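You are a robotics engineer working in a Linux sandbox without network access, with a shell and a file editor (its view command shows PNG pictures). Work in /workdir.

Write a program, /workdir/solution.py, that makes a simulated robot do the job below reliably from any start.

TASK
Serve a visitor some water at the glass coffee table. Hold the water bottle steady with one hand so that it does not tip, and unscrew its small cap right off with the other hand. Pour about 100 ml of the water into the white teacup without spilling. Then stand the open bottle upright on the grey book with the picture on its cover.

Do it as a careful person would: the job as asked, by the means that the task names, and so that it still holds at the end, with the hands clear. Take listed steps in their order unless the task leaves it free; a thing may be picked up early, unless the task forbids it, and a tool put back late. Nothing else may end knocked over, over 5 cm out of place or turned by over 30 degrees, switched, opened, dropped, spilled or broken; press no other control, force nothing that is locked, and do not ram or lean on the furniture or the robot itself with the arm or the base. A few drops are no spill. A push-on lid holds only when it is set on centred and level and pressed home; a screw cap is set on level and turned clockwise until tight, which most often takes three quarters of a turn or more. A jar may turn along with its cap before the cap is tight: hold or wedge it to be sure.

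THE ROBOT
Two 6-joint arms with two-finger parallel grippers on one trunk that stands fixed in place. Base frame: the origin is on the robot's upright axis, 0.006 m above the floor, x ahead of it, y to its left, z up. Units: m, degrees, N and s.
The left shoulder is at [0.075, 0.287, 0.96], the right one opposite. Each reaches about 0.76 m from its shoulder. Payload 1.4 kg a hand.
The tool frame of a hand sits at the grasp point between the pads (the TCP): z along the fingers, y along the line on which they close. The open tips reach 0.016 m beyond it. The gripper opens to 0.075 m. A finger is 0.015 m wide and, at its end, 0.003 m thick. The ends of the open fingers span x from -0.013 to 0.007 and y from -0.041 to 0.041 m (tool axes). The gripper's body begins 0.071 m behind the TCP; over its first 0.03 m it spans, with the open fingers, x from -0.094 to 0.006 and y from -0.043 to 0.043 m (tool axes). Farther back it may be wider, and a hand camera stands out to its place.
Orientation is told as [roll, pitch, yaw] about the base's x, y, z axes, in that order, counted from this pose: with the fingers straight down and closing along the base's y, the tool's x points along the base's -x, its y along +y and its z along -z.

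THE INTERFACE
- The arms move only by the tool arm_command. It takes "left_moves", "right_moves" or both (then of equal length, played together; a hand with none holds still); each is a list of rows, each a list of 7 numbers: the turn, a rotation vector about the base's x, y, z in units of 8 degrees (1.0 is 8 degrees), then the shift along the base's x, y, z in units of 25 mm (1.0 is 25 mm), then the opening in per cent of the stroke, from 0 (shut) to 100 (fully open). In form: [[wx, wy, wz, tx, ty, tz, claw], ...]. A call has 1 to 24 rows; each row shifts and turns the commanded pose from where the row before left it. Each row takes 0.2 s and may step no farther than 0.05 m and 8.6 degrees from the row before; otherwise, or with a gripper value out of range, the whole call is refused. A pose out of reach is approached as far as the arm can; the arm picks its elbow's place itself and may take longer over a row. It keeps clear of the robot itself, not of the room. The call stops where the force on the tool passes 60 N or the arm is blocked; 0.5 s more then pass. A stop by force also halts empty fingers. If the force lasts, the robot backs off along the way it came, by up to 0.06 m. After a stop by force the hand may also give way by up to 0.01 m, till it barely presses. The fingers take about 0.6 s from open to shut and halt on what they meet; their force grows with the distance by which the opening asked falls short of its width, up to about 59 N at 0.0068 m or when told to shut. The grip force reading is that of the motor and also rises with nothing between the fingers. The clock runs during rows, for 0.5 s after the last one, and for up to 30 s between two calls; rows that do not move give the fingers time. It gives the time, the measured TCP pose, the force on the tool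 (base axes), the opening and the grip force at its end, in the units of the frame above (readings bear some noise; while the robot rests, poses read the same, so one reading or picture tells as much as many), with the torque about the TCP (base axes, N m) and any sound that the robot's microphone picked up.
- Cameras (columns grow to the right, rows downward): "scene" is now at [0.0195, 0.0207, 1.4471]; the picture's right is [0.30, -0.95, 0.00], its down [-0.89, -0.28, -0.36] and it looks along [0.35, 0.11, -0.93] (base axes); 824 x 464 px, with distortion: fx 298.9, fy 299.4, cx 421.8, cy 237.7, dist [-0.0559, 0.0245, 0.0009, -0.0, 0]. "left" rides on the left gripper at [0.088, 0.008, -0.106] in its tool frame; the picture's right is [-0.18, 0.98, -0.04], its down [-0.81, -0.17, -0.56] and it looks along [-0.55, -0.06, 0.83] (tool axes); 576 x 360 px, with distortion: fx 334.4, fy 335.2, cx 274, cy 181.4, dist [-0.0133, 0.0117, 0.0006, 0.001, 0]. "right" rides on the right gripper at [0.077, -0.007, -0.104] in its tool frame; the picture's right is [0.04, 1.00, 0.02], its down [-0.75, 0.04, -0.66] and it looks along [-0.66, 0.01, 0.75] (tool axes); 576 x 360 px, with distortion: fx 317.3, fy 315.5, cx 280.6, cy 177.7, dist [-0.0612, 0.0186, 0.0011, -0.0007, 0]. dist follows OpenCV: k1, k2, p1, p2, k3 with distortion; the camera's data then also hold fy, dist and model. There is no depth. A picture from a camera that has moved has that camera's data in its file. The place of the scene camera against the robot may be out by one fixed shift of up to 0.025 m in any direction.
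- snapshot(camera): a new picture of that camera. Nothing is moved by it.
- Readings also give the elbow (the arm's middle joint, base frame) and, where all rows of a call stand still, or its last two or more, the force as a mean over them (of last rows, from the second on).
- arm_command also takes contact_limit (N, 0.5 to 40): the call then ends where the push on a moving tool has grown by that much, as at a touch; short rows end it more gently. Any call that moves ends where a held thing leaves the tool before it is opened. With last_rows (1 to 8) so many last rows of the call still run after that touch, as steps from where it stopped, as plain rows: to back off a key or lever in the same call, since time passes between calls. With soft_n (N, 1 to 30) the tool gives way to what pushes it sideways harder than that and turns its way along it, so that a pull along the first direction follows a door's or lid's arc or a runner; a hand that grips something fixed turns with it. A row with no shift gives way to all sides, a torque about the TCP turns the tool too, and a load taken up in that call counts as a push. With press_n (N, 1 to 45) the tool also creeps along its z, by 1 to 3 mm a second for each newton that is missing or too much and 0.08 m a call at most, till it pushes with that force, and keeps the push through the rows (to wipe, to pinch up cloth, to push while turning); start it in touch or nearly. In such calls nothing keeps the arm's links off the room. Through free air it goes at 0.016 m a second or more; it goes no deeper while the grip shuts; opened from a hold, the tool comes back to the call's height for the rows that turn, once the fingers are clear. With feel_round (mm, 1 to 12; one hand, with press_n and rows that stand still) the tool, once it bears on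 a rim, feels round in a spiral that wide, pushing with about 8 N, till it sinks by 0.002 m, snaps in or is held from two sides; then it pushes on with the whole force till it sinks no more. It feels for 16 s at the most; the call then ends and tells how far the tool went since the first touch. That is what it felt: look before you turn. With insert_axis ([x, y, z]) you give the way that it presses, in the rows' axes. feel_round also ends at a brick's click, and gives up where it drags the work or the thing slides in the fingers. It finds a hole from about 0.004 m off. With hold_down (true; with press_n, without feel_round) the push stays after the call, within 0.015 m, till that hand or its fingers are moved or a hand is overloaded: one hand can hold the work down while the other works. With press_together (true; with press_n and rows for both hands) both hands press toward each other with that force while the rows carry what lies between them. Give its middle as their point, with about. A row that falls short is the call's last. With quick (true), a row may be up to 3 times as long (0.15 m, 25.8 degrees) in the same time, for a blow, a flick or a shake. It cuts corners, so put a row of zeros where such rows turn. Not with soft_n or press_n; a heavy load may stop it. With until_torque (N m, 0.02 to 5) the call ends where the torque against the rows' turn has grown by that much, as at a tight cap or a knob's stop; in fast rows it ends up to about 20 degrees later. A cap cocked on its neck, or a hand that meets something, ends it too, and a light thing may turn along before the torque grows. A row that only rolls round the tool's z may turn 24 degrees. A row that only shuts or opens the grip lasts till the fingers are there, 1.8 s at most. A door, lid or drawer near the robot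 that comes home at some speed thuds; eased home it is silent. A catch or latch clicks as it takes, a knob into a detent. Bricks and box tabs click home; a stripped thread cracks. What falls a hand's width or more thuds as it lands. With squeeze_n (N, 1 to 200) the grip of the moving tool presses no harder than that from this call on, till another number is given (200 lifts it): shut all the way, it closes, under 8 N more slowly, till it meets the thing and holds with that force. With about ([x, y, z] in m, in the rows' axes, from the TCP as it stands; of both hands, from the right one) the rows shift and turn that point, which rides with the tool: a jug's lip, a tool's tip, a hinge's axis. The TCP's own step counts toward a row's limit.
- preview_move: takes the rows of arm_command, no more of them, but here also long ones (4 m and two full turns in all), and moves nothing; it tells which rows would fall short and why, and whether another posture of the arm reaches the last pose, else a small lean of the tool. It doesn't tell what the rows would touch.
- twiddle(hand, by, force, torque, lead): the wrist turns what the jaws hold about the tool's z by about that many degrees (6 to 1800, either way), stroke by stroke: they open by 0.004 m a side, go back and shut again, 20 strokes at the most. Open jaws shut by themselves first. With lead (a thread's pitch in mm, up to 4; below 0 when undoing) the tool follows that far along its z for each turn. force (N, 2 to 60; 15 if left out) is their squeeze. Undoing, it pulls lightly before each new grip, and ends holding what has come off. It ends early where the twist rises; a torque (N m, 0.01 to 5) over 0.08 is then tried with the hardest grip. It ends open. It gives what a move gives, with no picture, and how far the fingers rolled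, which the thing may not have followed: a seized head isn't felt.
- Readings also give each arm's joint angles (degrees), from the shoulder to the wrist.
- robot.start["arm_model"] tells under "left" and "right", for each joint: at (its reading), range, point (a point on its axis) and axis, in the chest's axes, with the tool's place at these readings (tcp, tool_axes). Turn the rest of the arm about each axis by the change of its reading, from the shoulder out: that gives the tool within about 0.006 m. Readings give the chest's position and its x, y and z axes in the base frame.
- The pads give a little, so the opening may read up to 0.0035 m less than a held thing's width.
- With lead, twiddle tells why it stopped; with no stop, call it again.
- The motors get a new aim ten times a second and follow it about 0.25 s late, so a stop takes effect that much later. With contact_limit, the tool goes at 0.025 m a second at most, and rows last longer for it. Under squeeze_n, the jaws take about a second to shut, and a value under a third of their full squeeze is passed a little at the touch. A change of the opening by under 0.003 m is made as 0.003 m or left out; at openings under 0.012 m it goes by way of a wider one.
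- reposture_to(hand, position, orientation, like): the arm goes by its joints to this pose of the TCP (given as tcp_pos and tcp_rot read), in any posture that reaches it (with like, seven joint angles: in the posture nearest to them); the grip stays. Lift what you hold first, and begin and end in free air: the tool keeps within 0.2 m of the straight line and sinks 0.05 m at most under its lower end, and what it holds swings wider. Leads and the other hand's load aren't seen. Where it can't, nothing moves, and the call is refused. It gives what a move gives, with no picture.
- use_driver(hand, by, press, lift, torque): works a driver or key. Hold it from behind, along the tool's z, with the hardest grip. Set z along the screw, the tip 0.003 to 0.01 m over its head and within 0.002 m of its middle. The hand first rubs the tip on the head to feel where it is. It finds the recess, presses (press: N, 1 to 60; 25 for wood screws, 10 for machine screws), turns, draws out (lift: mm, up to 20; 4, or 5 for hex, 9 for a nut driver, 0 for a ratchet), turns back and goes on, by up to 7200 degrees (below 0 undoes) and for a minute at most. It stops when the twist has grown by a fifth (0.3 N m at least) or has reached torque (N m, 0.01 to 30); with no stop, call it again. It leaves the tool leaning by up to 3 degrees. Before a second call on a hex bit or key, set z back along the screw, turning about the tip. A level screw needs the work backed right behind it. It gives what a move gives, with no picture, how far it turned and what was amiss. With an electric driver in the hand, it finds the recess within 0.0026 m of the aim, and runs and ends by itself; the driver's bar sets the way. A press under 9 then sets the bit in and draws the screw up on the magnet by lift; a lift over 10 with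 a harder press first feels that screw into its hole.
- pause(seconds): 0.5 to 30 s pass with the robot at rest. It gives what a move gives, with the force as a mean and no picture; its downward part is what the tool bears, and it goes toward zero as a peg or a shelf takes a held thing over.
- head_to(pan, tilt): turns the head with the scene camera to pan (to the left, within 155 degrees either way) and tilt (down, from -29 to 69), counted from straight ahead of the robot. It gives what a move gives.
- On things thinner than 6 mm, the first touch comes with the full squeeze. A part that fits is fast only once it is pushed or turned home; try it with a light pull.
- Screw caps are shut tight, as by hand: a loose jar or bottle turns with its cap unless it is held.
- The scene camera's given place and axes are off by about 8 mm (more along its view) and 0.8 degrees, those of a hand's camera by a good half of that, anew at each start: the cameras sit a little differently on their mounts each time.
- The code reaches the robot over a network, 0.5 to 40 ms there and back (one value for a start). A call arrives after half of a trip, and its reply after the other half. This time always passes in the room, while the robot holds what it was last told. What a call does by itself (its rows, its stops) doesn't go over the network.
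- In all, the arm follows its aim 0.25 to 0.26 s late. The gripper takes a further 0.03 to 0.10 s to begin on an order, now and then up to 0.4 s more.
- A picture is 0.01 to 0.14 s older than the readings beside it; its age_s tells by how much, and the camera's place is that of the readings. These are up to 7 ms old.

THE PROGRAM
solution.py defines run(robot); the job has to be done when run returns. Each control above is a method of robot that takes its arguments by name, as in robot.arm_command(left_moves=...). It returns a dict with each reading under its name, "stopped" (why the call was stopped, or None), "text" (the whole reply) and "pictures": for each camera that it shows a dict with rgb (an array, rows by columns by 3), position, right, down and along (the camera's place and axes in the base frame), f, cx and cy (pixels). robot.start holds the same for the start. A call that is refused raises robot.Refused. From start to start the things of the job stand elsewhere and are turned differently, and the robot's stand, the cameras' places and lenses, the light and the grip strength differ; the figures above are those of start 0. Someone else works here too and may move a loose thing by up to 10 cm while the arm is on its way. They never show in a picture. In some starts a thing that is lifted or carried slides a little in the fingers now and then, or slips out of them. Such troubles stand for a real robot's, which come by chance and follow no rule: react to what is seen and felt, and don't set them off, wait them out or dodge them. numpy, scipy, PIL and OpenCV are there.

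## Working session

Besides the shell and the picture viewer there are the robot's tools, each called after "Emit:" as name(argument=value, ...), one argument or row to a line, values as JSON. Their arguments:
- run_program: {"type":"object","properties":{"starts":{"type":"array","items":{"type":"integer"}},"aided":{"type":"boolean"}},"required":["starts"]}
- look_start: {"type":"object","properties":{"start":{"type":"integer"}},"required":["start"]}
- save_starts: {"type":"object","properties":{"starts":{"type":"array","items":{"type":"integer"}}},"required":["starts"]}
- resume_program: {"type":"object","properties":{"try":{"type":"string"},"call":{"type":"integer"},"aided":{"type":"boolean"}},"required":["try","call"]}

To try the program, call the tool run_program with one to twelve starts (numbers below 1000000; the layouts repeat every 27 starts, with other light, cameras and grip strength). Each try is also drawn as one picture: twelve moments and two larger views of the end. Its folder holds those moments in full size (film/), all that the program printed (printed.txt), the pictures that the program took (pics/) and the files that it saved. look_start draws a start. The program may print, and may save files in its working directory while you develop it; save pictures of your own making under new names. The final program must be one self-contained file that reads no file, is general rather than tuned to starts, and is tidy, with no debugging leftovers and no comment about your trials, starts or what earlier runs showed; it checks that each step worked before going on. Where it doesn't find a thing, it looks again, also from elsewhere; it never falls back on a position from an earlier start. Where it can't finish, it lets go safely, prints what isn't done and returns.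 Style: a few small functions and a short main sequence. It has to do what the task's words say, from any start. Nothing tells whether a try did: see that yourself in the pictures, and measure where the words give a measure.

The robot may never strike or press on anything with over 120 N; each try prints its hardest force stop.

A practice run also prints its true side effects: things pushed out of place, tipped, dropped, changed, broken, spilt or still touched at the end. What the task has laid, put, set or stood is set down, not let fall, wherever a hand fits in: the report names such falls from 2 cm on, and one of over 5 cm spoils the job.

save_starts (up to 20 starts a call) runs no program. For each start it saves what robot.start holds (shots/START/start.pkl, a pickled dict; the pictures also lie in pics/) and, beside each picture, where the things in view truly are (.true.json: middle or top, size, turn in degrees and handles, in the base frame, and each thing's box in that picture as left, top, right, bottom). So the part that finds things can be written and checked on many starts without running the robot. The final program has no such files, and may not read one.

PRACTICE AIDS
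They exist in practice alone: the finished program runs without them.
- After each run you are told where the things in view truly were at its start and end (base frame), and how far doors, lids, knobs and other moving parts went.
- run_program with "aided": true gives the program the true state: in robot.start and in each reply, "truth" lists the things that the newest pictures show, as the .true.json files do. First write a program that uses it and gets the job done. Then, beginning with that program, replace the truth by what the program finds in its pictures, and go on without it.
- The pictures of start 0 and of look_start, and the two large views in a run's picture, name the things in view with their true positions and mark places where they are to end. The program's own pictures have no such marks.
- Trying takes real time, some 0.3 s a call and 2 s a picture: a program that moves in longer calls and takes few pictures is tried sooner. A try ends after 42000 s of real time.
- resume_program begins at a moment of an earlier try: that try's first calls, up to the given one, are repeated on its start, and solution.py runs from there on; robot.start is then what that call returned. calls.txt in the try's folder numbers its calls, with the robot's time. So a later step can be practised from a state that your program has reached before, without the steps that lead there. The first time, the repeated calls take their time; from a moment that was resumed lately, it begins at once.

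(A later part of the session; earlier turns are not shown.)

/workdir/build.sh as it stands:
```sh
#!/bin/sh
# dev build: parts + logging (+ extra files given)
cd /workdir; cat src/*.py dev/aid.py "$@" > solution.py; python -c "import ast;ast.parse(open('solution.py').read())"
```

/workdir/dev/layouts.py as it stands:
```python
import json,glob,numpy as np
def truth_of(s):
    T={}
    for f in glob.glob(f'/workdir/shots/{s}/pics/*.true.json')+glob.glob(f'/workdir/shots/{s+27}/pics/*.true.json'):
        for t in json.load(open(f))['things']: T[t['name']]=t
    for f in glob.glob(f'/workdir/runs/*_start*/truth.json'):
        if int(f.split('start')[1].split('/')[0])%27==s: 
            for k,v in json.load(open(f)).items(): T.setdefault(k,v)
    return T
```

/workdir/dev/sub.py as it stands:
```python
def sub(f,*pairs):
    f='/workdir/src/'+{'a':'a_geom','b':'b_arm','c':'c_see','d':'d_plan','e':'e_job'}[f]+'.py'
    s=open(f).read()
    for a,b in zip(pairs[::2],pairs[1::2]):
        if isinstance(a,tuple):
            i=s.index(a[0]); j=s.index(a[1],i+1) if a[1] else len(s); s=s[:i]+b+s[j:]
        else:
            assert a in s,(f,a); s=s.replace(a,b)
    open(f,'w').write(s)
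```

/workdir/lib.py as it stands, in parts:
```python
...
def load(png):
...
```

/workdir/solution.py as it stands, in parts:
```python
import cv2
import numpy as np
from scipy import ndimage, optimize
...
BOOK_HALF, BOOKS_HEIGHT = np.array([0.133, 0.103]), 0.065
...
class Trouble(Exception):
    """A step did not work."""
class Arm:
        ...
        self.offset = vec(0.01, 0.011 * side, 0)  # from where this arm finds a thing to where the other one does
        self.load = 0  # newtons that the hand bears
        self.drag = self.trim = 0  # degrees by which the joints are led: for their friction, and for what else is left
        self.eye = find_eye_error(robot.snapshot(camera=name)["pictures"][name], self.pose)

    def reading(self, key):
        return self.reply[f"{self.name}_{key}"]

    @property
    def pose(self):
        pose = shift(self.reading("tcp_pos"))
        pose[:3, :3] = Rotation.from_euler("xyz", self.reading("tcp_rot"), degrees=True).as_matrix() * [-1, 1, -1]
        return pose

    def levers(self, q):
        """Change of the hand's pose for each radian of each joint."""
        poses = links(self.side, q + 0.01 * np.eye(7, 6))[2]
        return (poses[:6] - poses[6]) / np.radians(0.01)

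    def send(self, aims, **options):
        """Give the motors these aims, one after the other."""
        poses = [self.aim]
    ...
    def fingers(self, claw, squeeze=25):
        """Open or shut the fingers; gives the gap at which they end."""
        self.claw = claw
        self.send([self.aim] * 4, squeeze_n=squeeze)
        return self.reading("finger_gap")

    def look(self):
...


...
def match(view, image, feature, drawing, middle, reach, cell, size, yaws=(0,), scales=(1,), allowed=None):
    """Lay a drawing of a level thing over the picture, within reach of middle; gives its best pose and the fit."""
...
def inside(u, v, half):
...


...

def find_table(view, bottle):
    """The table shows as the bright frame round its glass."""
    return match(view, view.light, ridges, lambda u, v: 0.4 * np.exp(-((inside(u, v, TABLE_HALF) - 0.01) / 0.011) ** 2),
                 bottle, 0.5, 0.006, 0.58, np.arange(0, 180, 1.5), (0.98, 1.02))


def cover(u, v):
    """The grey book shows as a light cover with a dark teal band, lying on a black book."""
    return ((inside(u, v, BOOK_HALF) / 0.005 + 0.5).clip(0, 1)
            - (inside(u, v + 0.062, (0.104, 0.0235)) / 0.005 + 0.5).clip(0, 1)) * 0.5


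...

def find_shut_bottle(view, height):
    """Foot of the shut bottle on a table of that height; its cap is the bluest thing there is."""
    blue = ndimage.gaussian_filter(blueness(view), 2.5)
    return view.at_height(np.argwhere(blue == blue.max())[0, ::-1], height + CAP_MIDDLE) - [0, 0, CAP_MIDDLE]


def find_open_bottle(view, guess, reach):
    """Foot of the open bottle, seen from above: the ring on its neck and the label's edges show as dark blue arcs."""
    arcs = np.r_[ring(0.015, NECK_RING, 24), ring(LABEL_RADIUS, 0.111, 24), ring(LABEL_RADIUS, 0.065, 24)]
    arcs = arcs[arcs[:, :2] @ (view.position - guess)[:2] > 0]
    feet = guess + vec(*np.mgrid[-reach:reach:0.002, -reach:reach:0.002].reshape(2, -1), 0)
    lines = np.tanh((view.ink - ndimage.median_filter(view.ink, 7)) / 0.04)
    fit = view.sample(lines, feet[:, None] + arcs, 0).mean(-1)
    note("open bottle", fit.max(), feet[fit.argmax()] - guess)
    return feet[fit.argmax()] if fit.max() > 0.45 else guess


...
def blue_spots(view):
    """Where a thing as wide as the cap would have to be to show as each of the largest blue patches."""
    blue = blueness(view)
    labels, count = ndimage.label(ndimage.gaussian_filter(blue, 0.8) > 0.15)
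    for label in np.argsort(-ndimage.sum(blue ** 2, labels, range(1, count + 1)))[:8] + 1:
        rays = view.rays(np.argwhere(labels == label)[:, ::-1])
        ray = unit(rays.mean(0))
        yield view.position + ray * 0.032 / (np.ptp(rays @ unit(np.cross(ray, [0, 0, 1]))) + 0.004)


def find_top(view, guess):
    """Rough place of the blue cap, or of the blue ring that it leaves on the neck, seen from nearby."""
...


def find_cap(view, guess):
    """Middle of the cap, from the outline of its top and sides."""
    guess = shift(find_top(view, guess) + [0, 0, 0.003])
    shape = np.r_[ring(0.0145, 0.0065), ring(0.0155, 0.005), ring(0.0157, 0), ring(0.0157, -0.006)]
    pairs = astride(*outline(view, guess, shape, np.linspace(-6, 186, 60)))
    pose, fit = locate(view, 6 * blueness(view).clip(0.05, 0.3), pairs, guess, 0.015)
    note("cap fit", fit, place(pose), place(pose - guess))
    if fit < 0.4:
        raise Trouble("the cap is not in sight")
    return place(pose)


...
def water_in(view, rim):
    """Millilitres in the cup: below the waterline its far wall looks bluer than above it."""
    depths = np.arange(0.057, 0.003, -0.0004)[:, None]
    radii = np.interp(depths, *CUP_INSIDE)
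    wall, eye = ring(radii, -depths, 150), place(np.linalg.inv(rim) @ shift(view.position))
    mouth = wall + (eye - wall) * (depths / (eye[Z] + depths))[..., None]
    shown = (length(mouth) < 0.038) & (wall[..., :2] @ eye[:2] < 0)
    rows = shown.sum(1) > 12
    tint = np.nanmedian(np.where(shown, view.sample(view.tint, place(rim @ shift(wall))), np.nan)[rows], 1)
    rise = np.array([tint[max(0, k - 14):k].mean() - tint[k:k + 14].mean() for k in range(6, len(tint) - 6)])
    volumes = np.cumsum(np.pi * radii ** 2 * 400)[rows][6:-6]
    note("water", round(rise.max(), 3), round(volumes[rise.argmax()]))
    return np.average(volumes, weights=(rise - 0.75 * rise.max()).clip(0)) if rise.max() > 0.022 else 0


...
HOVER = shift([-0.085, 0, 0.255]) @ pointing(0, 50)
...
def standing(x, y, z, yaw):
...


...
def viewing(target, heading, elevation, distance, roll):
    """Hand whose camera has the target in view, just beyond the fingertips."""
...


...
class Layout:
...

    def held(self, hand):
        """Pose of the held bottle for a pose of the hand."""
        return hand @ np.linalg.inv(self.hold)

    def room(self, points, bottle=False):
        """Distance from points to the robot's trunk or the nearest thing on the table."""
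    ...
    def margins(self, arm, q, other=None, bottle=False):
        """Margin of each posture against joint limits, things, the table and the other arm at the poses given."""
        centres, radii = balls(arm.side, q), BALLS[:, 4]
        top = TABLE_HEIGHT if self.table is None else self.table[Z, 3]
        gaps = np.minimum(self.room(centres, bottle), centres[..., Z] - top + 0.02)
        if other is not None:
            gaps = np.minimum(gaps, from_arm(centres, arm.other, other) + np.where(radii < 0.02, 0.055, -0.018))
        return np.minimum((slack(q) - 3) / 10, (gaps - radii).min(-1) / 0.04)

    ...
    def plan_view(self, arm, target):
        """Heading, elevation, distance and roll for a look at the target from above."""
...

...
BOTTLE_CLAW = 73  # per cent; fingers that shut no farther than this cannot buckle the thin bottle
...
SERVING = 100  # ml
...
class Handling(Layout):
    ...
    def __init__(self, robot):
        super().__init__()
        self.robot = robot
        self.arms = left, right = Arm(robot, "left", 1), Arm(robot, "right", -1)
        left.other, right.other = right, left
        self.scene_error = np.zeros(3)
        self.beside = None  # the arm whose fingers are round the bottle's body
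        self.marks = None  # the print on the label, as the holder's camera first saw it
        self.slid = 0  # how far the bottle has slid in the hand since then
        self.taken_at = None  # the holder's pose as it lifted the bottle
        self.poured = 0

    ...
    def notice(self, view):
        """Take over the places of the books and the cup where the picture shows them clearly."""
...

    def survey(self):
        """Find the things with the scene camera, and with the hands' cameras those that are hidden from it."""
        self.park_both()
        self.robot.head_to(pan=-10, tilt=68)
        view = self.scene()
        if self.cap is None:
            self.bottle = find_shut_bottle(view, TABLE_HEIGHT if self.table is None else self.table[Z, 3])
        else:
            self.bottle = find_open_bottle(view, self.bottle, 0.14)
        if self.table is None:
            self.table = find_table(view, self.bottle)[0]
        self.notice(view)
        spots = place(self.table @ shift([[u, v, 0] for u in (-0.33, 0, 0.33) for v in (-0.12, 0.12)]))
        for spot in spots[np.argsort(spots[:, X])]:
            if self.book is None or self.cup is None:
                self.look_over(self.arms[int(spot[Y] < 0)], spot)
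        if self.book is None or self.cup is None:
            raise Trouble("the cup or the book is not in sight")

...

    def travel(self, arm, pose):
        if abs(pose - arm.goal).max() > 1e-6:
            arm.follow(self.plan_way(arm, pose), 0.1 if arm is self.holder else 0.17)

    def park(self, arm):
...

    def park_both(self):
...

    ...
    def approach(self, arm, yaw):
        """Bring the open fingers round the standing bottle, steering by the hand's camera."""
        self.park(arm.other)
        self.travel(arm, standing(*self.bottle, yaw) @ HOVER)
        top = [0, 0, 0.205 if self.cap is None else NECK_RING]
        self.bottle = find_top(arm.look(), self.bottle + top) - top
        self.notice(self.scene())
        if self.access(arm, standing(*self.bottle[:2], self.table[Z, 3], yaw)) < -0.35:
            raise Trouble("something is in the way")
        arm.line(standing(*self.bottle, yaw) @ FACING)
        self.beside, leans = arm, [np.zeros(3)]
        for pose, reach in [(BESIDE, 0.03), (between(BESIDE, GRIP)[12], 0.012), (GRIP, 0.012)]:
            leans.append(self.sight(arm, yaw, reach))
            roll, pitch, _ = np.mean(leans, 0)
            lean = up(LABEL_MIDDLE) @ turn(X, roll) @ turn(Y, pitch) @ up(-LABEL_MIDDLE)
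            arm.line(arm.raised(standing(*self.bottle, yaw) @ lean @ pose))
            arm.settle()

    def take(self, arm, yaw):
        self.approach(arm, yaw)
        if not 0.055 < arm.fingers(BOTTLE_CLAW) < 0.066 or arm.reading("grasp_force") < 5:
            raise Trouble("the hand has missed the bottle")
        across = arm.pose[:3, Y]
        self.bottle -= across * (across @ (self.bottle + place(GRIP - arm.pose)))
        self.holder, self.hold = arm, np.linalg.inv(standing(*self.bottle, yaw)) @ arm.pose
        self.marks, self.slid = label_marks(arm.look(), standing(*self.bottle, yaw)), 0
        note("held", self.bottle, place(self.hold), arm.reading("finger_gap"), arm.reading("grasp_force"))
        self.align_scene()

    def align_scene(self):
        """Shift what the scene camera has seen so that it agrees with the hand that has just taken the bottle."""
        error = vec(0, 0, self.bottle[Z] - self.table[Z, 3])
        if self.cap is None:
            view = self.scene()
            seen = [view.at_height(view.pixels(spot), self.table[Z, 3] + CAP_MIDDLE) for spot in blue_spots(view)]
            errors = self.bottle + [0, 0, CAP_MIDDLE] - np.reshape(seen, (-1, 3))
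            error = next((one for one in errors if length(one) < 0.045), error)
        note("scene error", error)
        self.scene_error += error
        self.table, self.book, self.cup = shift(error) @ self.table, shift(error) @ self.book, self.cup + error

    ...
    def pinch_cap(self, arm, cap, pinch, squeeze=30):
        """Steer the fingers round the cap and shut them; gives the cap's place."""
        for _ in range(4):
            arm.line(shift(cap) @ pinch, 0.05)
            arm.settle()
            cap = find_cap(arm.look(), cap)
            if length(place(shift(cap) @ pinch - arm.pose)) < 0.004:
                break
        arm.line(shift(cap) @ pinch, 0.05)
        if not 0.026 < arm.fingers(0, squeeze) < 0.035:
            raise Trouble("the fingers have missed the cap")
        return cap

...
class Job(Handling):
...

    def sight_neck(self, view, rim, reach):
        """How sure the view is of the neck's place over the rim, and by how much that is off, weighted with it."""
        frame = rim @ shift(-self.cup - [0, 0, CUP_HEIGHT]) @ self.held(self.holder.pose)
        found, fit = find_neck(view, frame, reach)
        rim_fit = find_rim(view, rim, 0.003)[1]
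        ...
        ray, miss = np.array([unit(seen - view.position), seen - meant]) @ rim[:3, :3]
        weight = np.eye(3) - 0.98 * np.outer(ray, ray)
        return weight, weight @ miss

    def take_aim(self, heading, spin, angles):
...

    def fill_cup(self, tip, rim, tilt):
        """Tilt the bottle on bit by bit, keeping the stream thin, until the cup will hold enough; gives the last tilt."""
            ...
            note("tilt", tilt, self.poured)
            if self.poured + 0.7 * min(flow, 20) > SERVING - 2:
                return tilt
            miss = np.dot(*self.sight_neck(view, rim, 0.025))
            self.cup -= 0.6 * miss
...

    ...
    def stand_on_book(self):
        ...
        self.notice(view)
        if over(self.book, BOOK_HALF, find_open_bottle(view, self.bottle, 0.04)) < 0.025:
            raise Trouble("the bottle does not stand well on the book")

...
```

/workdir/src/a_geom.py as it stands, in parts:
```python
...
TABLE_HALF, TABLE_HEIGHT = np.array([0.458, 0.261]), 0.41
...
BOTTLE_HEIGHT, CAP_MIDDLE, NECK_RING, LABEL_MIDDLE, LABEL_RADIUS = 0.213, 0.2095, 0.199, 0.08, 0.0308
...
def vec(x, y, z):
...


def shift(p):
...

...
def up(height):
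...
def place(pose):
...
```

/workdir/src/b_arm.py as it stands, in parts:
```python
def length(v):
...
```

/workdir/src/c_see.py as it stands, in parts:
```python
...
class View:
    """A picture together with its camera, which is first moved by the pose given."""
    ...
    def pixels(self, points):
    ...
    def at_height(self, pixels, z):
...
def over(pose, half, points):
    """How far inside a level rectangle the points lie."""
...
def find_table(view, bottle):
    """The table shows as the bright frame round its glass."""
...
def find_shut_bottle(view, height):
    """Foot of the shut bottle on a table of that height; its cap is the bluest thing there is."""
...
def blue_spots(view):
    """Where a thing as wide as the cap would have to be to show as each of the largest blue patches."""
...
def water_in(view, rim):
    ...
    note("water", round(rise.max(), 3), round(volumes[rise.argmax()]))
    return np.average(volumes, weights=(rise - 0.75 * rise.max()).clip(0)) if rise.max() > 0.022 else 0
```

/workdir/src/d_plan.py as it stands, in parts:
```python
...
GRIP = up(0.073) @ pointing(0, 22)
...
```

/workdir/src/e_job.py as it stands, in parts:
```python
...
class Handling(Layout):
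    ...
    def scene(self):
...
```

```bash
cd /workdir && ls -l --time-style=full-iso -d runs/029* runs/03* | cut -c30-; cat > t27.py <<'E'
exec(open('lib.py').read())
def note(*a): pass
def cands(view,table,b):
    o=[]
    for spot in blue_spots(view):
        top = view.at_height(view.pixels(spot), table[Z, 3] + CAP_MIDDLE)
        if over(table, TABLE_HALF, top) > 0: o.append(f"{'T' if length(top[:2]-b[:2])<0.045 else 'f'}{length(spot-view.position)/length(top-view.position):.2f}")
    return ' '.join(o[:4])
def one(d):
    out=[]; T0=truth_of(int(d.split('start')[1])%27)
    if d[5:7]=='01':
        v=View(load(sorted(glob.glob(d+'/pics/*scene.png'))[-1])); tb,_,f=find_table(v,vec(0.45,-0.1,TABLE_HEIGHT)); t2=find_table(v,find_shut_bottle(v,TABLE_HEIGHT))[0]
        return [f"{d[5:]} tb{place(tb)[:2].round(2)} {f:.2f} d{length(place(tb-t2))*1e3:.0f} "+cands(v,tb,T0['water bottle']['centre'])]
    L=pickle.load(open(d+'/log.pkl','rb')); pics=[p for p in sorted(glob.glob(d+'/pics/*.png')) if not os.path.basename(p).startswith('000')]
    S=[(i,e) for i,e in enumerate(L) if e['call']=='snapshot']; op=next((i for i,e in enumerate(L) if 'lay_cap_down' in e['stack']),1e9)
    tb0=next((e['world']['table'] for e in L if 'world' in e and e['world']['table'] is not None),None); n=0
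    for (i,e),p in zip(S,pics):
        if tb0 is not None and ('survey' in e['stack'] or 'align_scene' in e['stack']) and i<op:
            sc=e['kw']['camera']=='scene'; n+=sc
            if n>2: break
            v=View(load(p),shift(e['world']['scene_error']) if sc else shift(e['pose'][:3,:3]@e['eye'][0])); tb=e['world']['table'] if e['world']['table'] is not None else tb0
            T={t['name']:t for t in e['reply'].get('truth',[])}; b=np.array({**T0,**T}['water bottle']['centre'])
            out.append(f"{e['kw']['camera'][0]}:"+cands(v,tb,b))
    return [d[5:]+' '+' | '.join(out)]
import multiprocessing as mp
with mp.Pool(2) as p:
    for o in p.map(one,sorted(glob.glob('runs/01[34]*'))+[d for d in sorted(glob.glob('runs/02[5-9]*')) if os.path.exists(d+'/log.pkl')]): print('\n'.join(o))
E
python t27.py
```

```text
 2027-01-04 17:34:59.444382530 +0000 runs/029_start11
 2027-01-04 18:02:13.612460654 +0000 runs/029_start13
 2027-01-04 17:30:30.340369666 +0000 runs/029_start18
 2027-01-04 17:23:49.620350509 +0000 runs/029_start20
 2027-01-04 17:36:09.932385900 +0000 runs/029_start24
 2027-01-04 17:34:27.180380988 +0000 runs/029_start26
 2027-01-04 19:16:22.604673344 +0000 runs/030_start11
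 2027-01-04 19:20:59.942301796 +0000 runs/031_start11
 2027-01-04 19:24:41.791976273 +0000 runs/032_start11
 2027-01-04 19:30:35.095993163 +0000 runs/033_start11
 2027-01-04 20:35:24.268179090 +0000 runs/034_start20
 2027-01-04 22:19:39.552478131 +0000 runs/035_start24
 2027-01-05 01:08:34.500962646 +0000 runs/036_start13
 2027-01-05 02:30:25.405197418 +0000 runs/037_start18
013_start0 tb[ 0.38 -0.21] 0.29 d1 T0.94
013_start1 tb[ 0.51 -0.03] 0.51 d2 T0.95
013_start10 tb[ 0.49 -0.1 ] 0.33 d4 T0.92 f3.22
013_start17 tb[0.41 0.  ] 0.35 d3 T0.97 f2.12
013_start2 tb[ 0.19 -0.4 ] 0.43 d5 T0.91
013_start3 tb[0.56 0.06] 0.50 d1 T0.91 f2.61
013_start4 tb[ 0.55 -0.17] 0.41 d3 T0.93 f3.89
013_start5 tb[ 0.38 -0.14] 0.33 d8 T0.98
013_start6 tb[0.59 0.13] 0.57 d4 T0.90
013_start7 tb[ 0.58 -0.18] 0.67 d8 T0.94
013_start8 tb[ 0.56 -0.27] 0.51 d2 T0.92
013_start9 tb[ 0.53 -0.28] 0.56 d2 T0.97
014_start12 tb[ 0.59 -0.03] 0.57 d4 T0.95
014_start13 tb[0.59 0.05] 0.54 d4 T0.88 f2.50
014_start14 tb[ 0.52 -0.36] 0.58 d1 T0.90 f2.93
014_start15 tb[ 0.67 -0.1 ] 0.62 d15 T0.88
014_start16 tb[ 0.62 -0.22] 0.52 d2 T0.97
014_start21 tb[ 0.56 -0.12] 0.58 d2 T0.93 f3.22
014_start22 tb[ 0.43 -0.16] 0.44 d1 T0.90
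014_start23 tb[ 0.52 -0.41] 0.53 d3 T0.93
014_start24 tb[ 0.65 -0.2 ] 0.66 d22 T0.95
014_start25 tb[ 0.52 -0.35] 0.38 d6 T0.93
025_start0 s:T0.99 | r: | r:T1.10 | l:f4.04 | r: | r: | l:f8.83 | s:T0.92
025_start17 s:T0.98 f8.77 | s:T1.08
025_start2 s:T0.91 | r: | s:T0.91
025_start21 s:T0.92 f3.61 | s:T1.01
025_start5 s:T0.97 | s:T0.89
025_start9 s:T0.98 | s:T0.91
026_start0 s:T0.99 | r: | r:T1.03 | l:T1.12 f4.30 | s:T0.92
026_start17 s:T0.93 | s:T0.98
026_start2 s:T0.91 | r: | r: | s:T0.87
026_start23 s:T0.92 | s:T0.87
026_start24 s:T1.01 | s:T0.96
026_start6 s:T0.94 | s:T0.86
027_start6 
028_start13 s:T0.91 | s:
028_start15 s:T0.91 | s:T0.93
028_start17 s:T0.98 | s:T0.98
028_start23 s:T0.91 | s:T0.91
028_start24 s:T0.93 | s:T0.96
028_start6 s:T0.94 | s:T0.86
029_start11 s:T0.96 | s:T0.95
029_start13 s:T0.91 f8.87 | s:
029_start18 s:T1.04 f2.84 | s:T0.97
029_start20 s:T0.93 f1.11 | s:T0.92
029_start24 s:T0.93 | s:T0.97
029_start26 s:T0.92 f4.03 | s:T0.89
```

```bash
cd /workdir && cat > t28.py <<'E'
exec(open('lib.py').read())
def note(*a): pass
def cands(view,z,b):
    o=[]
    for spot in blue_spots(view):
        top = view.at_height(view.pixels(spot), z)
        if length(spot-view.position)/length(top-view.position)<2: o.append(f"{'T' if length(top[:2]-b[:2])<0.045 else 'f'}{length(spot-view.position)/length(top-view.position):.2f}")
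    return ' '.join(o[:4])
def one(d):
    out=[]
    L=pickle.load(open(d+'/log.pkl','rb')); pics=[p for p in sorted(glob.glob(d+'/pics/*.png')) if not os.path.basename(p).startswith('000')]
    S=[(i,e) for i,e in enumerate(L) if e['call']=='snapshot']; op=next((i for i,e in enumerate(L) if 'lay_cap_down' in e['stack']),1e9); n=m=0
    for (i,e),p in zip(S,pics):
        T={t['name']:t for t in e['reply'].get('truth',[])}
        if 'survey' in e['stack'] and i>op and n<1 and 'water bottle' in T:
            n+=1; v=View(load(p),shift(e['world']['scene_error']))
            out.append("S:"+cands(v,e['world']['table'][2,3]+NECK_RING,np.array(T['water bottle']['centre'])))
        if 'sight_neck' not in e['stack'] and e['stack'][1:2]==['take_aim'] and m<2:
            m+=1; v=View(load(p),shift(e['pose'][:3,:3]@e['eye'][0])); g=place(e['other']@np.linalg.inv(GRIP)@up(NECK_RING))
            out.append("h:"+cands(v,g[2],g))
    return d[5:]+' '+' | '.join(out)
import multiprocessing as mp
with mp.Pool(2) as p:
    print('\n'.join(p.map(one,[d for d in sorted(glob.glob('runs/02[5-9]*')) if os.path.exists(d+'/log.pkl')])))
E
python t28.py
```

```text
025_start0 S:
025_start17 S:f1.14 f1.85
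025_start2 
025_start21 S:f1.09
025_start5 
025_start9 
026_start0 h:f1.61 | h:
026_start17 h:
026_start2 h: | h:
026_start23 h: | S:f1.13 | h:f1.73
026_start24 h:f1.99 | S:f1.18
026_start6 
027_start6 
028_start13 h: | h:
028_start15 h:f0.47 | h:
028_start17 h: | h:
028_start23 h: | h:
028_start24 h: | h: | S:f1.18
028_start6 h:f1.90 | h:
029_start11 h:T1.69 | h: | S:f1.15
029_start13 h: | h: | S:f1.13
029_start18 h: | h:
029_start20 h: | h:
029_start24 h: | h:
029_start26 S:f1.12 | h: | h:
```

```bash
cd /workdir && cp -r src /tmp/src_029 && for d in runs/02[5-9]*; do awk '/ water /{w=$3} / tilt /{if($3<69 && $4<1 && w>m)m=w; if($4>85 && (l==0||w<l))l=w} END{if(m)printf "%s/%s ",m,l}' $d/notes.txt; done; echo; cat > /tmp/e.py <<'E'
exec(open('dev/sub.py').read())
sub('a','import cv2\n','from contextlib import suppress\n\nimport cv2\n')
sub('b','''        self.send([self.aim] * 4, squeeze_n=squeeze)
''','''        with suppress(Trouble):  # a light touch may end the call; the gap tells whether the fingers hold
            self.send([self.aim] * 4, squeeze_n=squeeze)
''')
sub('c',('def find_table','def cover'),'''def find_table(view):
    """The table shows as the bright frame round its glass, somewhere within the arms' reach."""
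    return match(view, view.light, ridges, lambda u, v: 0.4 * np.exp(-((inside(u, v, TABLE_HALF) - 0.01) / 0.011) ** 2),
                 vec(0.45, 0, TABLE_HEIGHT), 0.6, 0.006, 0.58, np.arange(0, 180, 1.5), (0.98, 1.02))


''',
('def find_shut_bottle','def find_open_bottle'),'''def find_shut_bottle(view, table):
    """Foot of the shut bottle, if in sight: its cap is a blue patch of the right width over the table."""
    for spot in blue_spots(view):
        cap = view.at_height(view.pixels(spot), table[Z, 3] + CAP_MIDDLE)
        if length(spot - cap) < 0.3 * length(cap - view.position) and over(table, TABLE_HALF, cap) > -0.02:
            return cap - [0, 0, CAP_MIDDLE]
    return None


''',
'Foot of the open bottle, seen from above: the','Foot of the open bottle, if in sight: the',
'if fit.max() > 0.45 else guess','if fit.max() > 0.45 else None',
'ray * 0.032 /','ray * 0.0315 /',
('    for spot in blue_spots(view):\n        if length(spot - guess) < 0.055','def find_cap'),'''    for spot in blue_spots(view):
        if length(spot - guess) < 0.075:
            return spot
    raise Trouble("the top of the bottle is not where it was")


''',
'np.pi * radii ** 2 * 400','np.pi * (radii - 0.0015) ** 2 * 400')
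sub('e','''        self.scene_error = np.zeros(3)
''','''        self.scene_error = np.zeros(3)  # from where the scene camera finds a thing to where the hands do
        self.lost = True  # whether the bottle has to be searched for
''',
('    def survey(self)','    def travel('),'''    def face_table(self):
        for pan in (-10, -60, 40):
            self.robot.head_to(pan=pan, tilt=68)
            table, _, fit = find_table(self.scene())
            note("table", fit, place(table))
            if fit > 0.15:
                return table
        raise Trouble("the table is not in sight")

    def views(self):
        """Pictures of the table: by the scene camera, then by the hands, since the robot hides some of it."""
        yield self.scene()
        spots = place(self.table @ shift([[u, v, 0] for u in (-0.33, 0, 0.33) for v in (-0.12, 0.12)]))
        for spot in spots[np.argsort(spots[:, X])]:
            arm = self.arms[int(spot[Y] < 0)]
            angles, score = self.plan_view(arm, spot)
            if score > 0:
                self.travel(arm, viewing(spot, *angles))
                view = arm.look()
                self.park(arm)
                yield view

    def survey(self):
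        """Look until the places of the bottle, the cup and the book are known."""
        self.park_both()
        if self.table is None:
            self.table = self.face_table()
        for view in self.views():
            self.notice(view)
            foot = (find_shut_bottle(view, self.table) if self.cap is None
                    else find_open_bottle(view, vec(*self.bottle[:2], self.level), 0.14))
            if foot is not None:
                self.bottle, self.lost = foot, False
            if not (self.lost or self.book is None or self.cup is None):
                return
        self.lost = self.bottle is None
        raise Trouble("the bottle, the cup or the book is not in sight")

''',
'''        self.travel(arm, standing(*self.bottle, yaw) @ HOVER)
        top = [0, 0, 0.205 if self.cap is None else NECK_RING]
        self.bottle = find_top(arm.look(), self.bottle + top) - top
''','''        self.bottle[Z] = self.level
        self.travel(arm, standing(*self.bottle, yaw) @ HOVER)
        top, self.lost = [0, 0, 0.205 if self.cap is None else NECK_RING], True
        self.bottle, self.lost = find_top(arm.look(), self.bottle + top) - top, False
''',
('    def take(self, arm, yaw)','        across = arm.pose'),'''    def take(self, arm, yaw):
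        """Grip the bottle gently; then harder if it is stiff, or farther if it is dented."""
        self.approach(arm, yaw)
        if arm.fingers(BOTTLE_CLAW, 14) > 0.057:
            note("gentle", arm.reading("finger_gap"), arm.reading("grasp_force"))
            arm.fingers(BOTTLE_CLAW, 25)
        elif arm.reading("grasp_force") < 6:
            note("gentle", arm.reading("finger_gap"), arm.reading("grasp_force"))
            arm.fingers(BOTTLE_CLAW - 10, 12)
        if arm.reading("finger_gap") > 0.066 or arm.reading("grasp_force") < 5:
            raise Trouble("the hand has missed the bottle")
''',
('        error = vec(0, 0, self.bottle[Z]','        note("scene error"'),'''        error = vec(0, 0, self.bottle[Z] - self.level)
        seen = find_shut_bottle(self.scene(), self.table) if self.cap is None else None
        if seen is not None and length(self.bottle - seen) < 0.045:
            error = self.bottle - seen
''',
('    def sight_neck','        frame = rim @'),'''    def sight_neck(self, view, rim, reach):
        """A matrix that keeps what lies across the line of sight, and by how much the neck is off its place there."""
''',
'''        weight = np.eye(3) - 0.98 * np.outer(ray, ray)
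        return weight, weight @ miss
''','''        across = np.eye(3) - np.outer(ray, ray)
        return across, across @ miss
''',
'miss = np.dot(*self.sight_neck(view, rim, 0.025))','_, miss = self.sight_neck(view, rim, 0.025)',
'def fill_cup(self, tip, rim, tilt):','def fill_cup(self, tip, rim, tilt, enough):',
'> SERVING - 2:','> enough:',
'''            for _ in range(4):
                tilt = self.fill_cup(tip, rim, tilt) - 2''','''            for extra in (-2, 3, 8, 13):  # running water may look higher than it is
                tilt = self.fill_cup(tip, rim, tilt, SERVING + extra) - 2''',
'''        if over(self.book, BOOK_HALF, find_open_bottle(view, self.bottle, 0.04)) < 0.025:
''','''        seen = find_open_bottle(view, self.bottle, 0.04)
        if over(self.book, BOOK_HALF, self.bottle if seen is None else seen) < 0.025:
''',
'self.table[Z, 3]','self.level')
sub('d','''        top = TABLE_HEIGHT if self.table is None else self.table[Z, 3]
        gaps = np.minimum(self.room(centres, bottle), centres[..., Z] - top + 0.02)''','''        gaps = np.minimum(self.room(centres, bottle), centres[..., Z] - self.level + 0.02)''',
'self.table[Z, 3]','self.level',
'''    def held(self, hand):''','''    @property
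    def level(self):
        """Height of the table's top."""
        return TABLE_HEIGHT if self.table is None else self.table[Z, 3]

    def held(self, hand):''')
E
python /tmp/e.py && ./build.sh && python -m pyflakes solution.py 2>&1 | head; cat > t29.py <<'E'
exec(open('lib.py').read())
def note(*a): pass
def one(d):
    T0=truth_of(int(d.split('start')[1])%27)
    v=View(load([p for p in sorted(glob.glob(d+'/pics/*scene.png')) if '/000' not in p][-1 if d[5:7]=='01' else 0])); t=time.time(); tb,_,f=find_table(v); t=time.time()-t; b=find_shut_bottle(v,tb)
    return f"{d[5:]} {f:.2f} {t:.0f}s tb{length(place(tb)[:2]-T0['glass coffee table']['centre'][:2])*1e3 if 'glass coffee table' in T0 else -1:.0f} b{length(b[:2]-T0['water bottle']['centre'][:2])*1e3:.0f};"
import multiprocessing as mp
with mp.Pool(2) as p: print(*p.map(one,sorted(glob.glob('runs/01[34]*'))+sorted(glob.glob('runs/029*'))))
E
python t29.py
```

```text
0.009/0.048 0.007/ 0.007/0.065 0.006/0.055 0.009/0.054 0.007/0.045 0.005/ 0.007/0.051 0.008/0.038 0.019/0.033 0.01/0.048 0.008/0.042 0.007/0.033 0.006/0.041 0.011/0.036 0.01/0.047 0.004/0.042 0.013/0.051 0.005/0.042 0.005/0.033 0.015/0.033 0.012/0.037 
python3.13: No module named pyflakes
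013_start0 0.29 4s tb33 b24; 013_start1 0.51 4s tb9 b15; 013_start10 0.32 4s tb35 b32; 013_start17 0.36 4s tb7 b3; 013_start2 0.45 4s tb2 b7; 013_start3 0.49 4s tb-1 b3; 013_start4 0.40 4s tb-1 b20; 013_start5 0.33 4s tb2 b8; 013_start6 0.58 4s tb-1 b17; 013_start7 0.67 4s tb7 b7; 013_start8 0.50 4s tb27 b19; 013_start9 0.55 4s tb36 b29; 014_start12 0.58 4s tb-1 b26; 014_start13 0.57 4s tb-1 b9; 014_start14 0.56 4s tb-1 b18; 014_start15 0.62 4s tb-1 b16; 014_start16 0.54 4s tb-1 b14; 014_start21 0.56 4s tb-1 b25; 014_start22 0.43 4s tb27 b30; 014_start23 0.51 4s tb-1 b29; 014_start24 0.66 4s tb-1 b11; 014_start25 0.39 4s tb-1 b11; 029_start11 0.53 4s tb21 b18; 029_start13 0.56 4s tb-1 b13; 029_start18 0.53 4s tb24 b9; 029_start20 0.54 4s tb20 b9; 029_start24 0.68 4s tb-1 b11; 029_start26 0.62 4s tb21 b11;
```

```bash
cd /workdir && for d in runs/02[5-9]*; do awk -v d=${d:5} '/ water /{w=$3;v=$4} / tilt /{if($3<69 && $4<1 && w>m){m=w;mv=v}; if($4>12 && (l==0||w<l)){l=w;lv=v}; if($4>12){s+=w;n++}} END{if(n)printf "%s dry %s@%s wet min %s@%s mean %.3f\n",d,m,mv,l,lv,s/n}' $d/notes.txt; done
```

```text
025_start0 dry 0.009@54 wet min 0.04@74 mean 0.047
025_start21 dry 0.007@70 wet min 0.032@26 mean 0.054
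025_start5 dry 0.006@2 wet min 0.029@15 mean 0.049
025_start9 dry 0.009@62 wet min 0.036@19 mean 0.052
026_start0 dry 0.007@2 wet min 0.043@27 mean 0.048
026_start2 dry 0.007@77 wet min 0.044@37 mean 0.050
026_start23 dry 0.008@6 wet min 0.034@22 mean 0.039
026_start24 dry 0.019@2 wet min 0.029@81 mean 0.037
028_start13 dry 0.01@2 wet min 0.04@30 mean 0.050
028_start15 dry 0.008@2 wet min 0.039@72 mean 0.043
028_start17 dry 0.007@188 wet min 0.033@96 mean 0.040
028_start23 dry 0.006@60 wet min 0.037@17 mean 0.042
028_start24 dry 0.011@3 wet min 0.031@75 mean 0.037
028_start6 dry 0.01@2 wet min 0.026@15 mean 0.044
029_start11 dry 0.004@86 wet min 0.04@41 mean 0.045
029_start13 dry 0.013@2 wet min 0.039@44 mean 0.057
029_start18 dry 0.005@72 wet min 0.038@62 mean 0.043
029_start20 dry 0.005@62 wet min 0.03@19 mean 0.036
029_start24 dry 0.015@3 wet min 0.033@84 mean 0.037
029_start26 dry 0.012@2 wet min 0.037@86 mean 0.047
```

```bash
cd /workdir && sed -i 's/if rise.max() > 0.022 else 0/if rise.max() > 0.018 else 0/' src/c_see.py && ./build.sh
```

```text
(no output)
```

Emit:
run_program(
  starts=[55,57,58,61,62,64,66,68,70,73,76,79],
  aided=true,
)

```text
start 55: the program ran to its end; ended at 674 s after 769 calls; force stops 0; side effects: none; picture: runs/038_start55/film.png
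truly, at the start (base frame, m): water bottle middle [0.441, 0.131, 0.511], turned -155.0 degrees; teacup middle [0.47, 0.307, 0.435], turned 80.0 degrees; grey design book middle [0.522, -0.213, 0.458], turned 159.0 degrees; lid middle [0.441, 0.131, 0.614], turned -155.0 degrees; grey design book cover middle [0.521, -0.215, 0.469], turned to -0.0 degrees (shut 0.0, open 175.0); black photo book cover middle [0.528, -0.217, 0.444], turned to -0.0 degrees (shut 0.0, open 175.0)
truly, at the end (base frame, m): water bottle middle [0.529, -0.207, 0.577], turned 80.0 degrees; teacup middle [0.47, 0.307, 0.435], turned 80.0 degrees; grey design book middle [0.522, -0.213, 0.458], turned 159.0 degrees
truly, parts that move: grey design book cover turns from 0 (shut) to 175 (open) degrees: -0 at the start, -0 to -0 on the way, -0 at the end; black photo book cover turns from 0 (shut) to 175 (open) degrees: -0 at the start, -0 to -0 on the way, -0 at the end
Trouble while pouring the water: the bottle's neck is not over the cup
The cup holds about 93 ml. All done.

start 57: the program ran to its end; ended at 438 s after 492 calls; force stops 0; side effects: none; picture: runs/038_start57/film.png
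truly, at the start (base frame, m): water bottle middle [0.595, 0.195, 0.524], turned -115.0 degrees; teacup middle [0.483, 0.408, 0.449], turned 130.0 degrees; grey design book middle [0.612, -0.087, 0.468], turned 30.0 degrees; lid middle [0.595, 0.195, 0.628], turned -115.0 degrees
truly, at the end (base frame, m): water bottle middle [0.622, -0.098, 0.586], turned -44.0 degrees; teacup middle [0.483, 0.408, 0.449], turned 130.0 degrees; grey design book middle [0.612, -0.087, 0.468], turned 30.0 degrees
truly, parts that move: grey design book cover turns from 0 (shut) to 175 (open) degrees: -0 at the start, -0 to -0 on the way, -0 at the end; black photo book cover turns from 0 (shut) to 175 (open) degrees: -0 at the start, -0 to -0 on the way, -0 at the end
The cup holds about 104 ml. All done.

start 58: the program ran to its end; ended at 366 s after 424 calls; force stops 0; side effects: none; picture: runs/038_start58/film.png
truly, at the start (base frame, m): water bottle middle [0.589, 0.15, 0.51], turned -160.0 degrees; teacup middle [0.369, 0.141, 0.435], turned 52.0 degrees; grey design book middle [0.5, -0.33, 0.455], turned -161.0 degrees; lid middle [0.589, 0.15, 0.614], turned -160.0 degrees
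truly, at the end (base frame, m): water bottle middle [0.5, -0.316, 0.574], turned 86.0 degrees; teacup middle [0.369, 0.141, 0.435], turned 52.0 degrees; grey design book middle [0.5, -0.33, 0.455], turned -161.0 degrees
truly, parts that move: grey design book cover turns from 0 (shut) to 175 (open) degrees: -0 at the start, -0 to -0 on the way, -0 at the end; black photo book cover turns from 0 (shut) to 175 (open) degrees: -0 at the start, -0 to -0 on the way, -0 at the end
The cup holds about 97 ml. All done.

start 61: the program ran to its end; ended at 424 s after 470 calls; force stops 0; side effects: none; picture: runs/038_start61/film.png
truly, at the start (base frame, m): water bottle middle [0.558, -0.009, 0.524], turned 73.0 degrees; teacup middle [0.445, 0.088, 0.449], turned -95.0 degrees; grey design book middle [0.6, -0.313, 0.467], turned 3.0 degrees; lid middle [0.558, -0.009, 0.628], turned 73.0 degrees
truly, at the end (base frame, m): water bottle middle [0.616, -0.301, 0.584], turned 108.0 degrees; teacup middle [0.445, 0.088, 0.449], turned -95.0 degrees; grey design book middle [0.6, -0.313, 0.467], turned 3.0 degrees
truly, parts that move: grey design book cover turns from 0 (shut) to 175 (open) degrees: -0 at the start, -0 to -0 on the way, -0 at the end; black photo book cover turns from 0 (shut) to 175 (open) degrees: -0 at the start, -0 to -0 on the way, -0 at the end
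The cup holds about 98 ml. All done.

start 62: the program ran to its end; ended at 507 s after 561 calls; force stops 0; side effects: water bottle/cap on the floor; picture: runs/038_start62/film.png
truly, at the start (base frame, m): water bottle middle [0.425, -0.175, 0.524], turned 165.0 degrees; teacup middle [0.478, 0.071, 0.448], turned -23.0 degrees; grey design book middle [0.586, -0.479, 0.467], turned 168.0 degrees; lid middle [0.425, -0.175, 0.627], turned 165.0 degrees; grey design book cover middle [0.586, -0.48, 0.477], turned to -0.0 degrees (shut 0.0, open 175.0); black photo book cover middle [0.583, -0.467, 0.454], turned to -0.0 degrees (shut 0.0, open 175.0); black photo book middle [0.582, -0.469, 0.436], turned -23.0 degrees
truly, at the end (base frame, m): water bottle middle [0.574, -0.456, 0.585], turned 167.0 degrees; teacup middle [0.478, 0.071, 0.448], turned -23.0 degrees; grey design book middle [0.586, -0.479, 0.467], turned 168.0 degrees
truly, parts that move: grey design book cover turns from 0 (shut) to 175 (open) degrees: -0 at the start, -0 to -0 on the way, -0 at the end; black photo book cover turns from 0 (shut) to 175 (open) degrees: -0 at the start, -0 to -0 on the way, -0 at the end
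Trouble while standing the bottle on the book: the bottle has slipped in the hand
The cup holds about 98 ml. All done.

start 64: the program ran to its end; ended at 426 s after 480 calls; force stops 0; side effects: none; picture: runs/038_start64/film.png
truly, at the start (base frame, m): water bottle middle [0.523, 0.134, 0.518], turned 12.0 degrees; teacup middle [0.388, 0.196, 0.443], turned 32.0 degrees; grey design book middle [0.474, -0.328, 0.464], turned -81.0 degrees; lid middle [0.523, 0.134, 0.622], turned 12.0 degrees; grey design book cover middle [0.476, -0.328, 0.475], turned to -0.0 degrees (shut 0.0, open 175.0); black photo book cover middle [0.472, -0.314, 0.451], turned to -0.0 degrees (shut 0.0, open 175.0)
truly, at the end (base frame, m): water bottle middle [0.476, -0.351, 0.583], turned 83.0 degrees; teacup middle [0.388, 0.196, 0.443], turned 32.0 degrees; grey design book middle [0.474, -0.328, 0.464], turned -81.0 degrees
truly, parts that move: grey design book cover turns from 0 (shut) to 175 (open) degrees: -0 at the start, -0 to -0 on the way, -0 at the end; black photo book cover turns from 0 (shut) to 175 (open) degrees: -0 at the start, -0 to -0 on the way, -0 at the end
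The cup holds about 102 ml. All done.

start 66: the program ran to its end; ended at 446 s after 491 calls; force stops 0; side effects: none; picture: runs/038_start66/film.png
truly, at the start (base frame, m): water bottle middle [0.551, 0.058, 0.522], turned -132.0 degrees; teacup middle [0.531, 0.326, 0.447], turned -125.0 degrees; grey design book middle [0.565, -0.228, 0.467], turned -145.0 degrees; lid middle [0.551, 0.058, 0.626], turned -132.0 degrees; grey design book cover middle [0.566, -0.229, 0.477], turned to -0.0 degrees (shut 0.0, open 175.0); black photo book cover middle [0.572, -0.21, 0.453], turned to -0.0 degrees (shut 0.0, open 175.0); black photo book middle [0.573, -0.211, 0.435], turned 44.0 degrees; glass coffee table middle [0.572, -0.014, 0.214], turned -94.0 degrees
truly, at the end (base frame, m): water bottle middle [0.561, -0.234, 0.585], turned -147.0 degrees; teacup middle [0.531, 0.326, 0.447], turned -125.0 degrees; grey design book middle [0.565, -0.228, 0.467], turned -145.0 degrees
truly, parts that move: grey design book cover turns from 0 (shut) to 175 (open) degrees: -0 at the start, -0 to -0 on the way, -0 at the end; black photo book cover turns from 0 (shut) to 175 (open) degrees: -0 at the start, -0 to -0 on the way, -0 at the end
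The cup holds about 101 ml. All done.

start 68: the program ran to its end; ended at 364 s after 396 calls; force stops 0; side effects: none; picture: runs/038_start68/film.png
truly, at the start (base frame, m): water bottle middle [0.5, -0.263, 0.514], turned 78.0 degrees; teacup middle [0.353, -0.072, 0.439], turned -87.0 degrees; grey design book middle [0.511, -0.51, 0.462], turned -163.0 degrees; lid middle [0.5, -0.263, 0.618], turned 78.0 degrees; grey design book cover middle [0.512, -0.511, 0.472], turned to -0.0 degrees (shut 0.0, open 175.0); black photo book cover middle [0.503, -0.509, 0.448], turned to -0.0 degrees (shut 0.0, open 175.0)
truly, at the end (base frame, m): water bottle middle [0.515, -0.507, 0.581], turned -4.0 degrees; teacup middle [0.353, -0.072, 0.439], turned -87.0 degrees; grey design book middle [0.511, -0.51, 0.462], turned -163.0 degrees
truly, parts that move: grey design book cover turns from 0 (shut) to 175 (open) degrees: -0 at the start, -0 to -0 on the way, -0 at the end; black photo book cover turns from 0 (shut) to 175 (open) degrees: -0 at the start, -0 to -0 on the way, -0 at the end
The cup holds about 96 ml. All done.

start 70: the program ran to its end; ended at 427 s after 476 calls; force stops 0; side effects: none; picture: runs/038_start70/film.png
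truly, at the start (base frame, m): water bottle middle [0.488, -0.051, 0.51], turned 112.0 degrees; teacup middle [0.418, 0.175, 0.435], turned 170.0 degrees; grey design book middle [0.648, -0.377, 0.458], turned -33.0 degrees; lid middle [0.488, -0.051, 0.614], turned 112.0 degrees
truly, at the end (base frame, m): water bottle middle [0.643, -0.373, 0.577], turned 49.0 degrees; teacup middle [0.418, 0.175, 0.435], turned 170.0 degrees; grey design book middle [0.648, -0.377, 0.458], turned -33.0 degrees
truly, parts that move: grey design book cover turns from 0 (shut) to 175 (open) degrees: -0 at the start, -0 to -0 on the way, -0 at the end; black photo book cover turns from 0 (shut) to 175 (open) degrees: -0 at the start, -0 to -0 on the way, -0 at the end
The cup holds about 100 ml. All done.

start 73: the program ran to its end; ended at 437 s after 476 calls; force stops 0; side effects: none; picture: runs/038_start73/film.png
truly, at the start (base frame, m): water bottle middle [0.417, -0.033, 0.517], turned 119.0 degrees; teacup middle [0.472, 0.219, 0.442], turned 67.0 degrees; grey design book middle [0.535, -0.252, 0.466], turned 134.0 degrees; lid middle [0.417, -0.033, 0.621], turned 119.0 degrees; grey design book cover middle [0.534, -0.254, 0.477], turned to -0.0 degrees (shut 0.0, open 175.0); black photo book cover middle [0.53, -0.247, 0.452], turned to -0.0 degrees (shut 0.0, open 175.0); black photo book middle [0.529, -0.248, 0.432], turned -58.0 degrees
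truly, at the end (base frame, m): water bottle middle [0.531, -0.266, 0.585], turned 100.0 degrees; teacup middle [0.472, 0.219, 0.442], turned 67.0 degrees; grey design book middle [0.535, -0.252, 0.466], turned 134.0 degrees
truly, parts that move: grey design book cover turns from 0 (shut) to 175 (open) degrees: -0 at the start, -0 to -0 on the way, -0 at the end; black photo book cover turns from 0 (shut) to 175 (open) degrees: -0 at the start, -0 to -0 on the way, -0 at the end
The cup holds about 101 ml. All done.

start 76: the program ran to its end; ended at 775 s after 618 calls; force stops 0; side effects: none; picture: runs/038_start76/film.png
truly, at the start (base frame, m): water bottle middle [0.516, -0.039, 0.515], turned 146.0 degrees; teacup middle [0.261, 0.044, 0.439], turned -128.0 degrees; grey design book middle [0.452, -0.324, 0.457], turned 105.0 degrees; lid middle [0.516, -0.039, 0.618], turned 146.0 degrees; grey design book cover middle [0.451, -0.325, 0.467], turned to -0.0 degrees (shut 0.0, open 175.0); black photo book cover middle [0.438, -0.341, 0.444], turned to -0.0 degrees (shut 0.0, open 175.0); black photo book middle [0.436, -0.342, 0.427], turned -75.0 degrees
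truly, at the end (base frame, m): water bottle middle [0.469, -0.278, 0.575], turned 103.0 degrees; teacup middle [0.261, 0.044, 0.439], turned -128.0 degrees; grey design book middle [0.452, -0.324, 0.457], turned 105.0 degrees
truly, parts that move: grey design book cover turns from 0 (shut) to 175 (open) degrees: -0 at the start, -0 to -0 on the way, -0 at the end; black photo book cover turns from 0 (shut) to 175 (open) degrees: -0 at the start, -0 to -0 on the way, -0 at the end
Trouble while opening the bottle: the bottle, the cup or the book is not in sight
Trouble while opening the bottle: the bottle, the cup or the book is not in sight
Trouble while opening the bottle: the bottle, the cup or the book is not in sight
Trouble while opening the bottle: the bottle, the cup or the book is not in sight
Aiming by one view: the cup is not where it was
The cup holds about 101 ml. All done.

start 79: the program ran to its end; ended at 430 s after 487 calls; force stops 0; side effects: none; picture: runs/038_start79/film.png
truly, at the start (base frame, m): water bottle middle [0.39, -0.248, 0.523], turned 96.0 degrees; teacup middle [0.367, -0.084, 0.448], turned -27.0 degrees; grey design book middle [0.503, -0.529, 0.468], turned 44.0 degrees; lid middle [0.39, -0.248, 0.627], turned 96.0 degrees
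truly, at the end (base frame, m): water bottle middle [0.492, -0.528, 0.586], turned -27.0 degrees; teacup middle [0.367, -0.084, 0.448], turned -27.0 degrees; grey design book middle [0.503, -0.529, 0.468], turned 44.0 degrees
truly, parts that move: grey design book cover turns from 0 (shut) to 175 (open) degrees: -0 at the start, -0 to -0 on the way, -0 at the end; black photo book cover turns from 0 (shut) to 175 (open) degrees: -0 at the start, -0 to -0 on the way, -0 at the end
The cup holds about 101 ml. All done.
```

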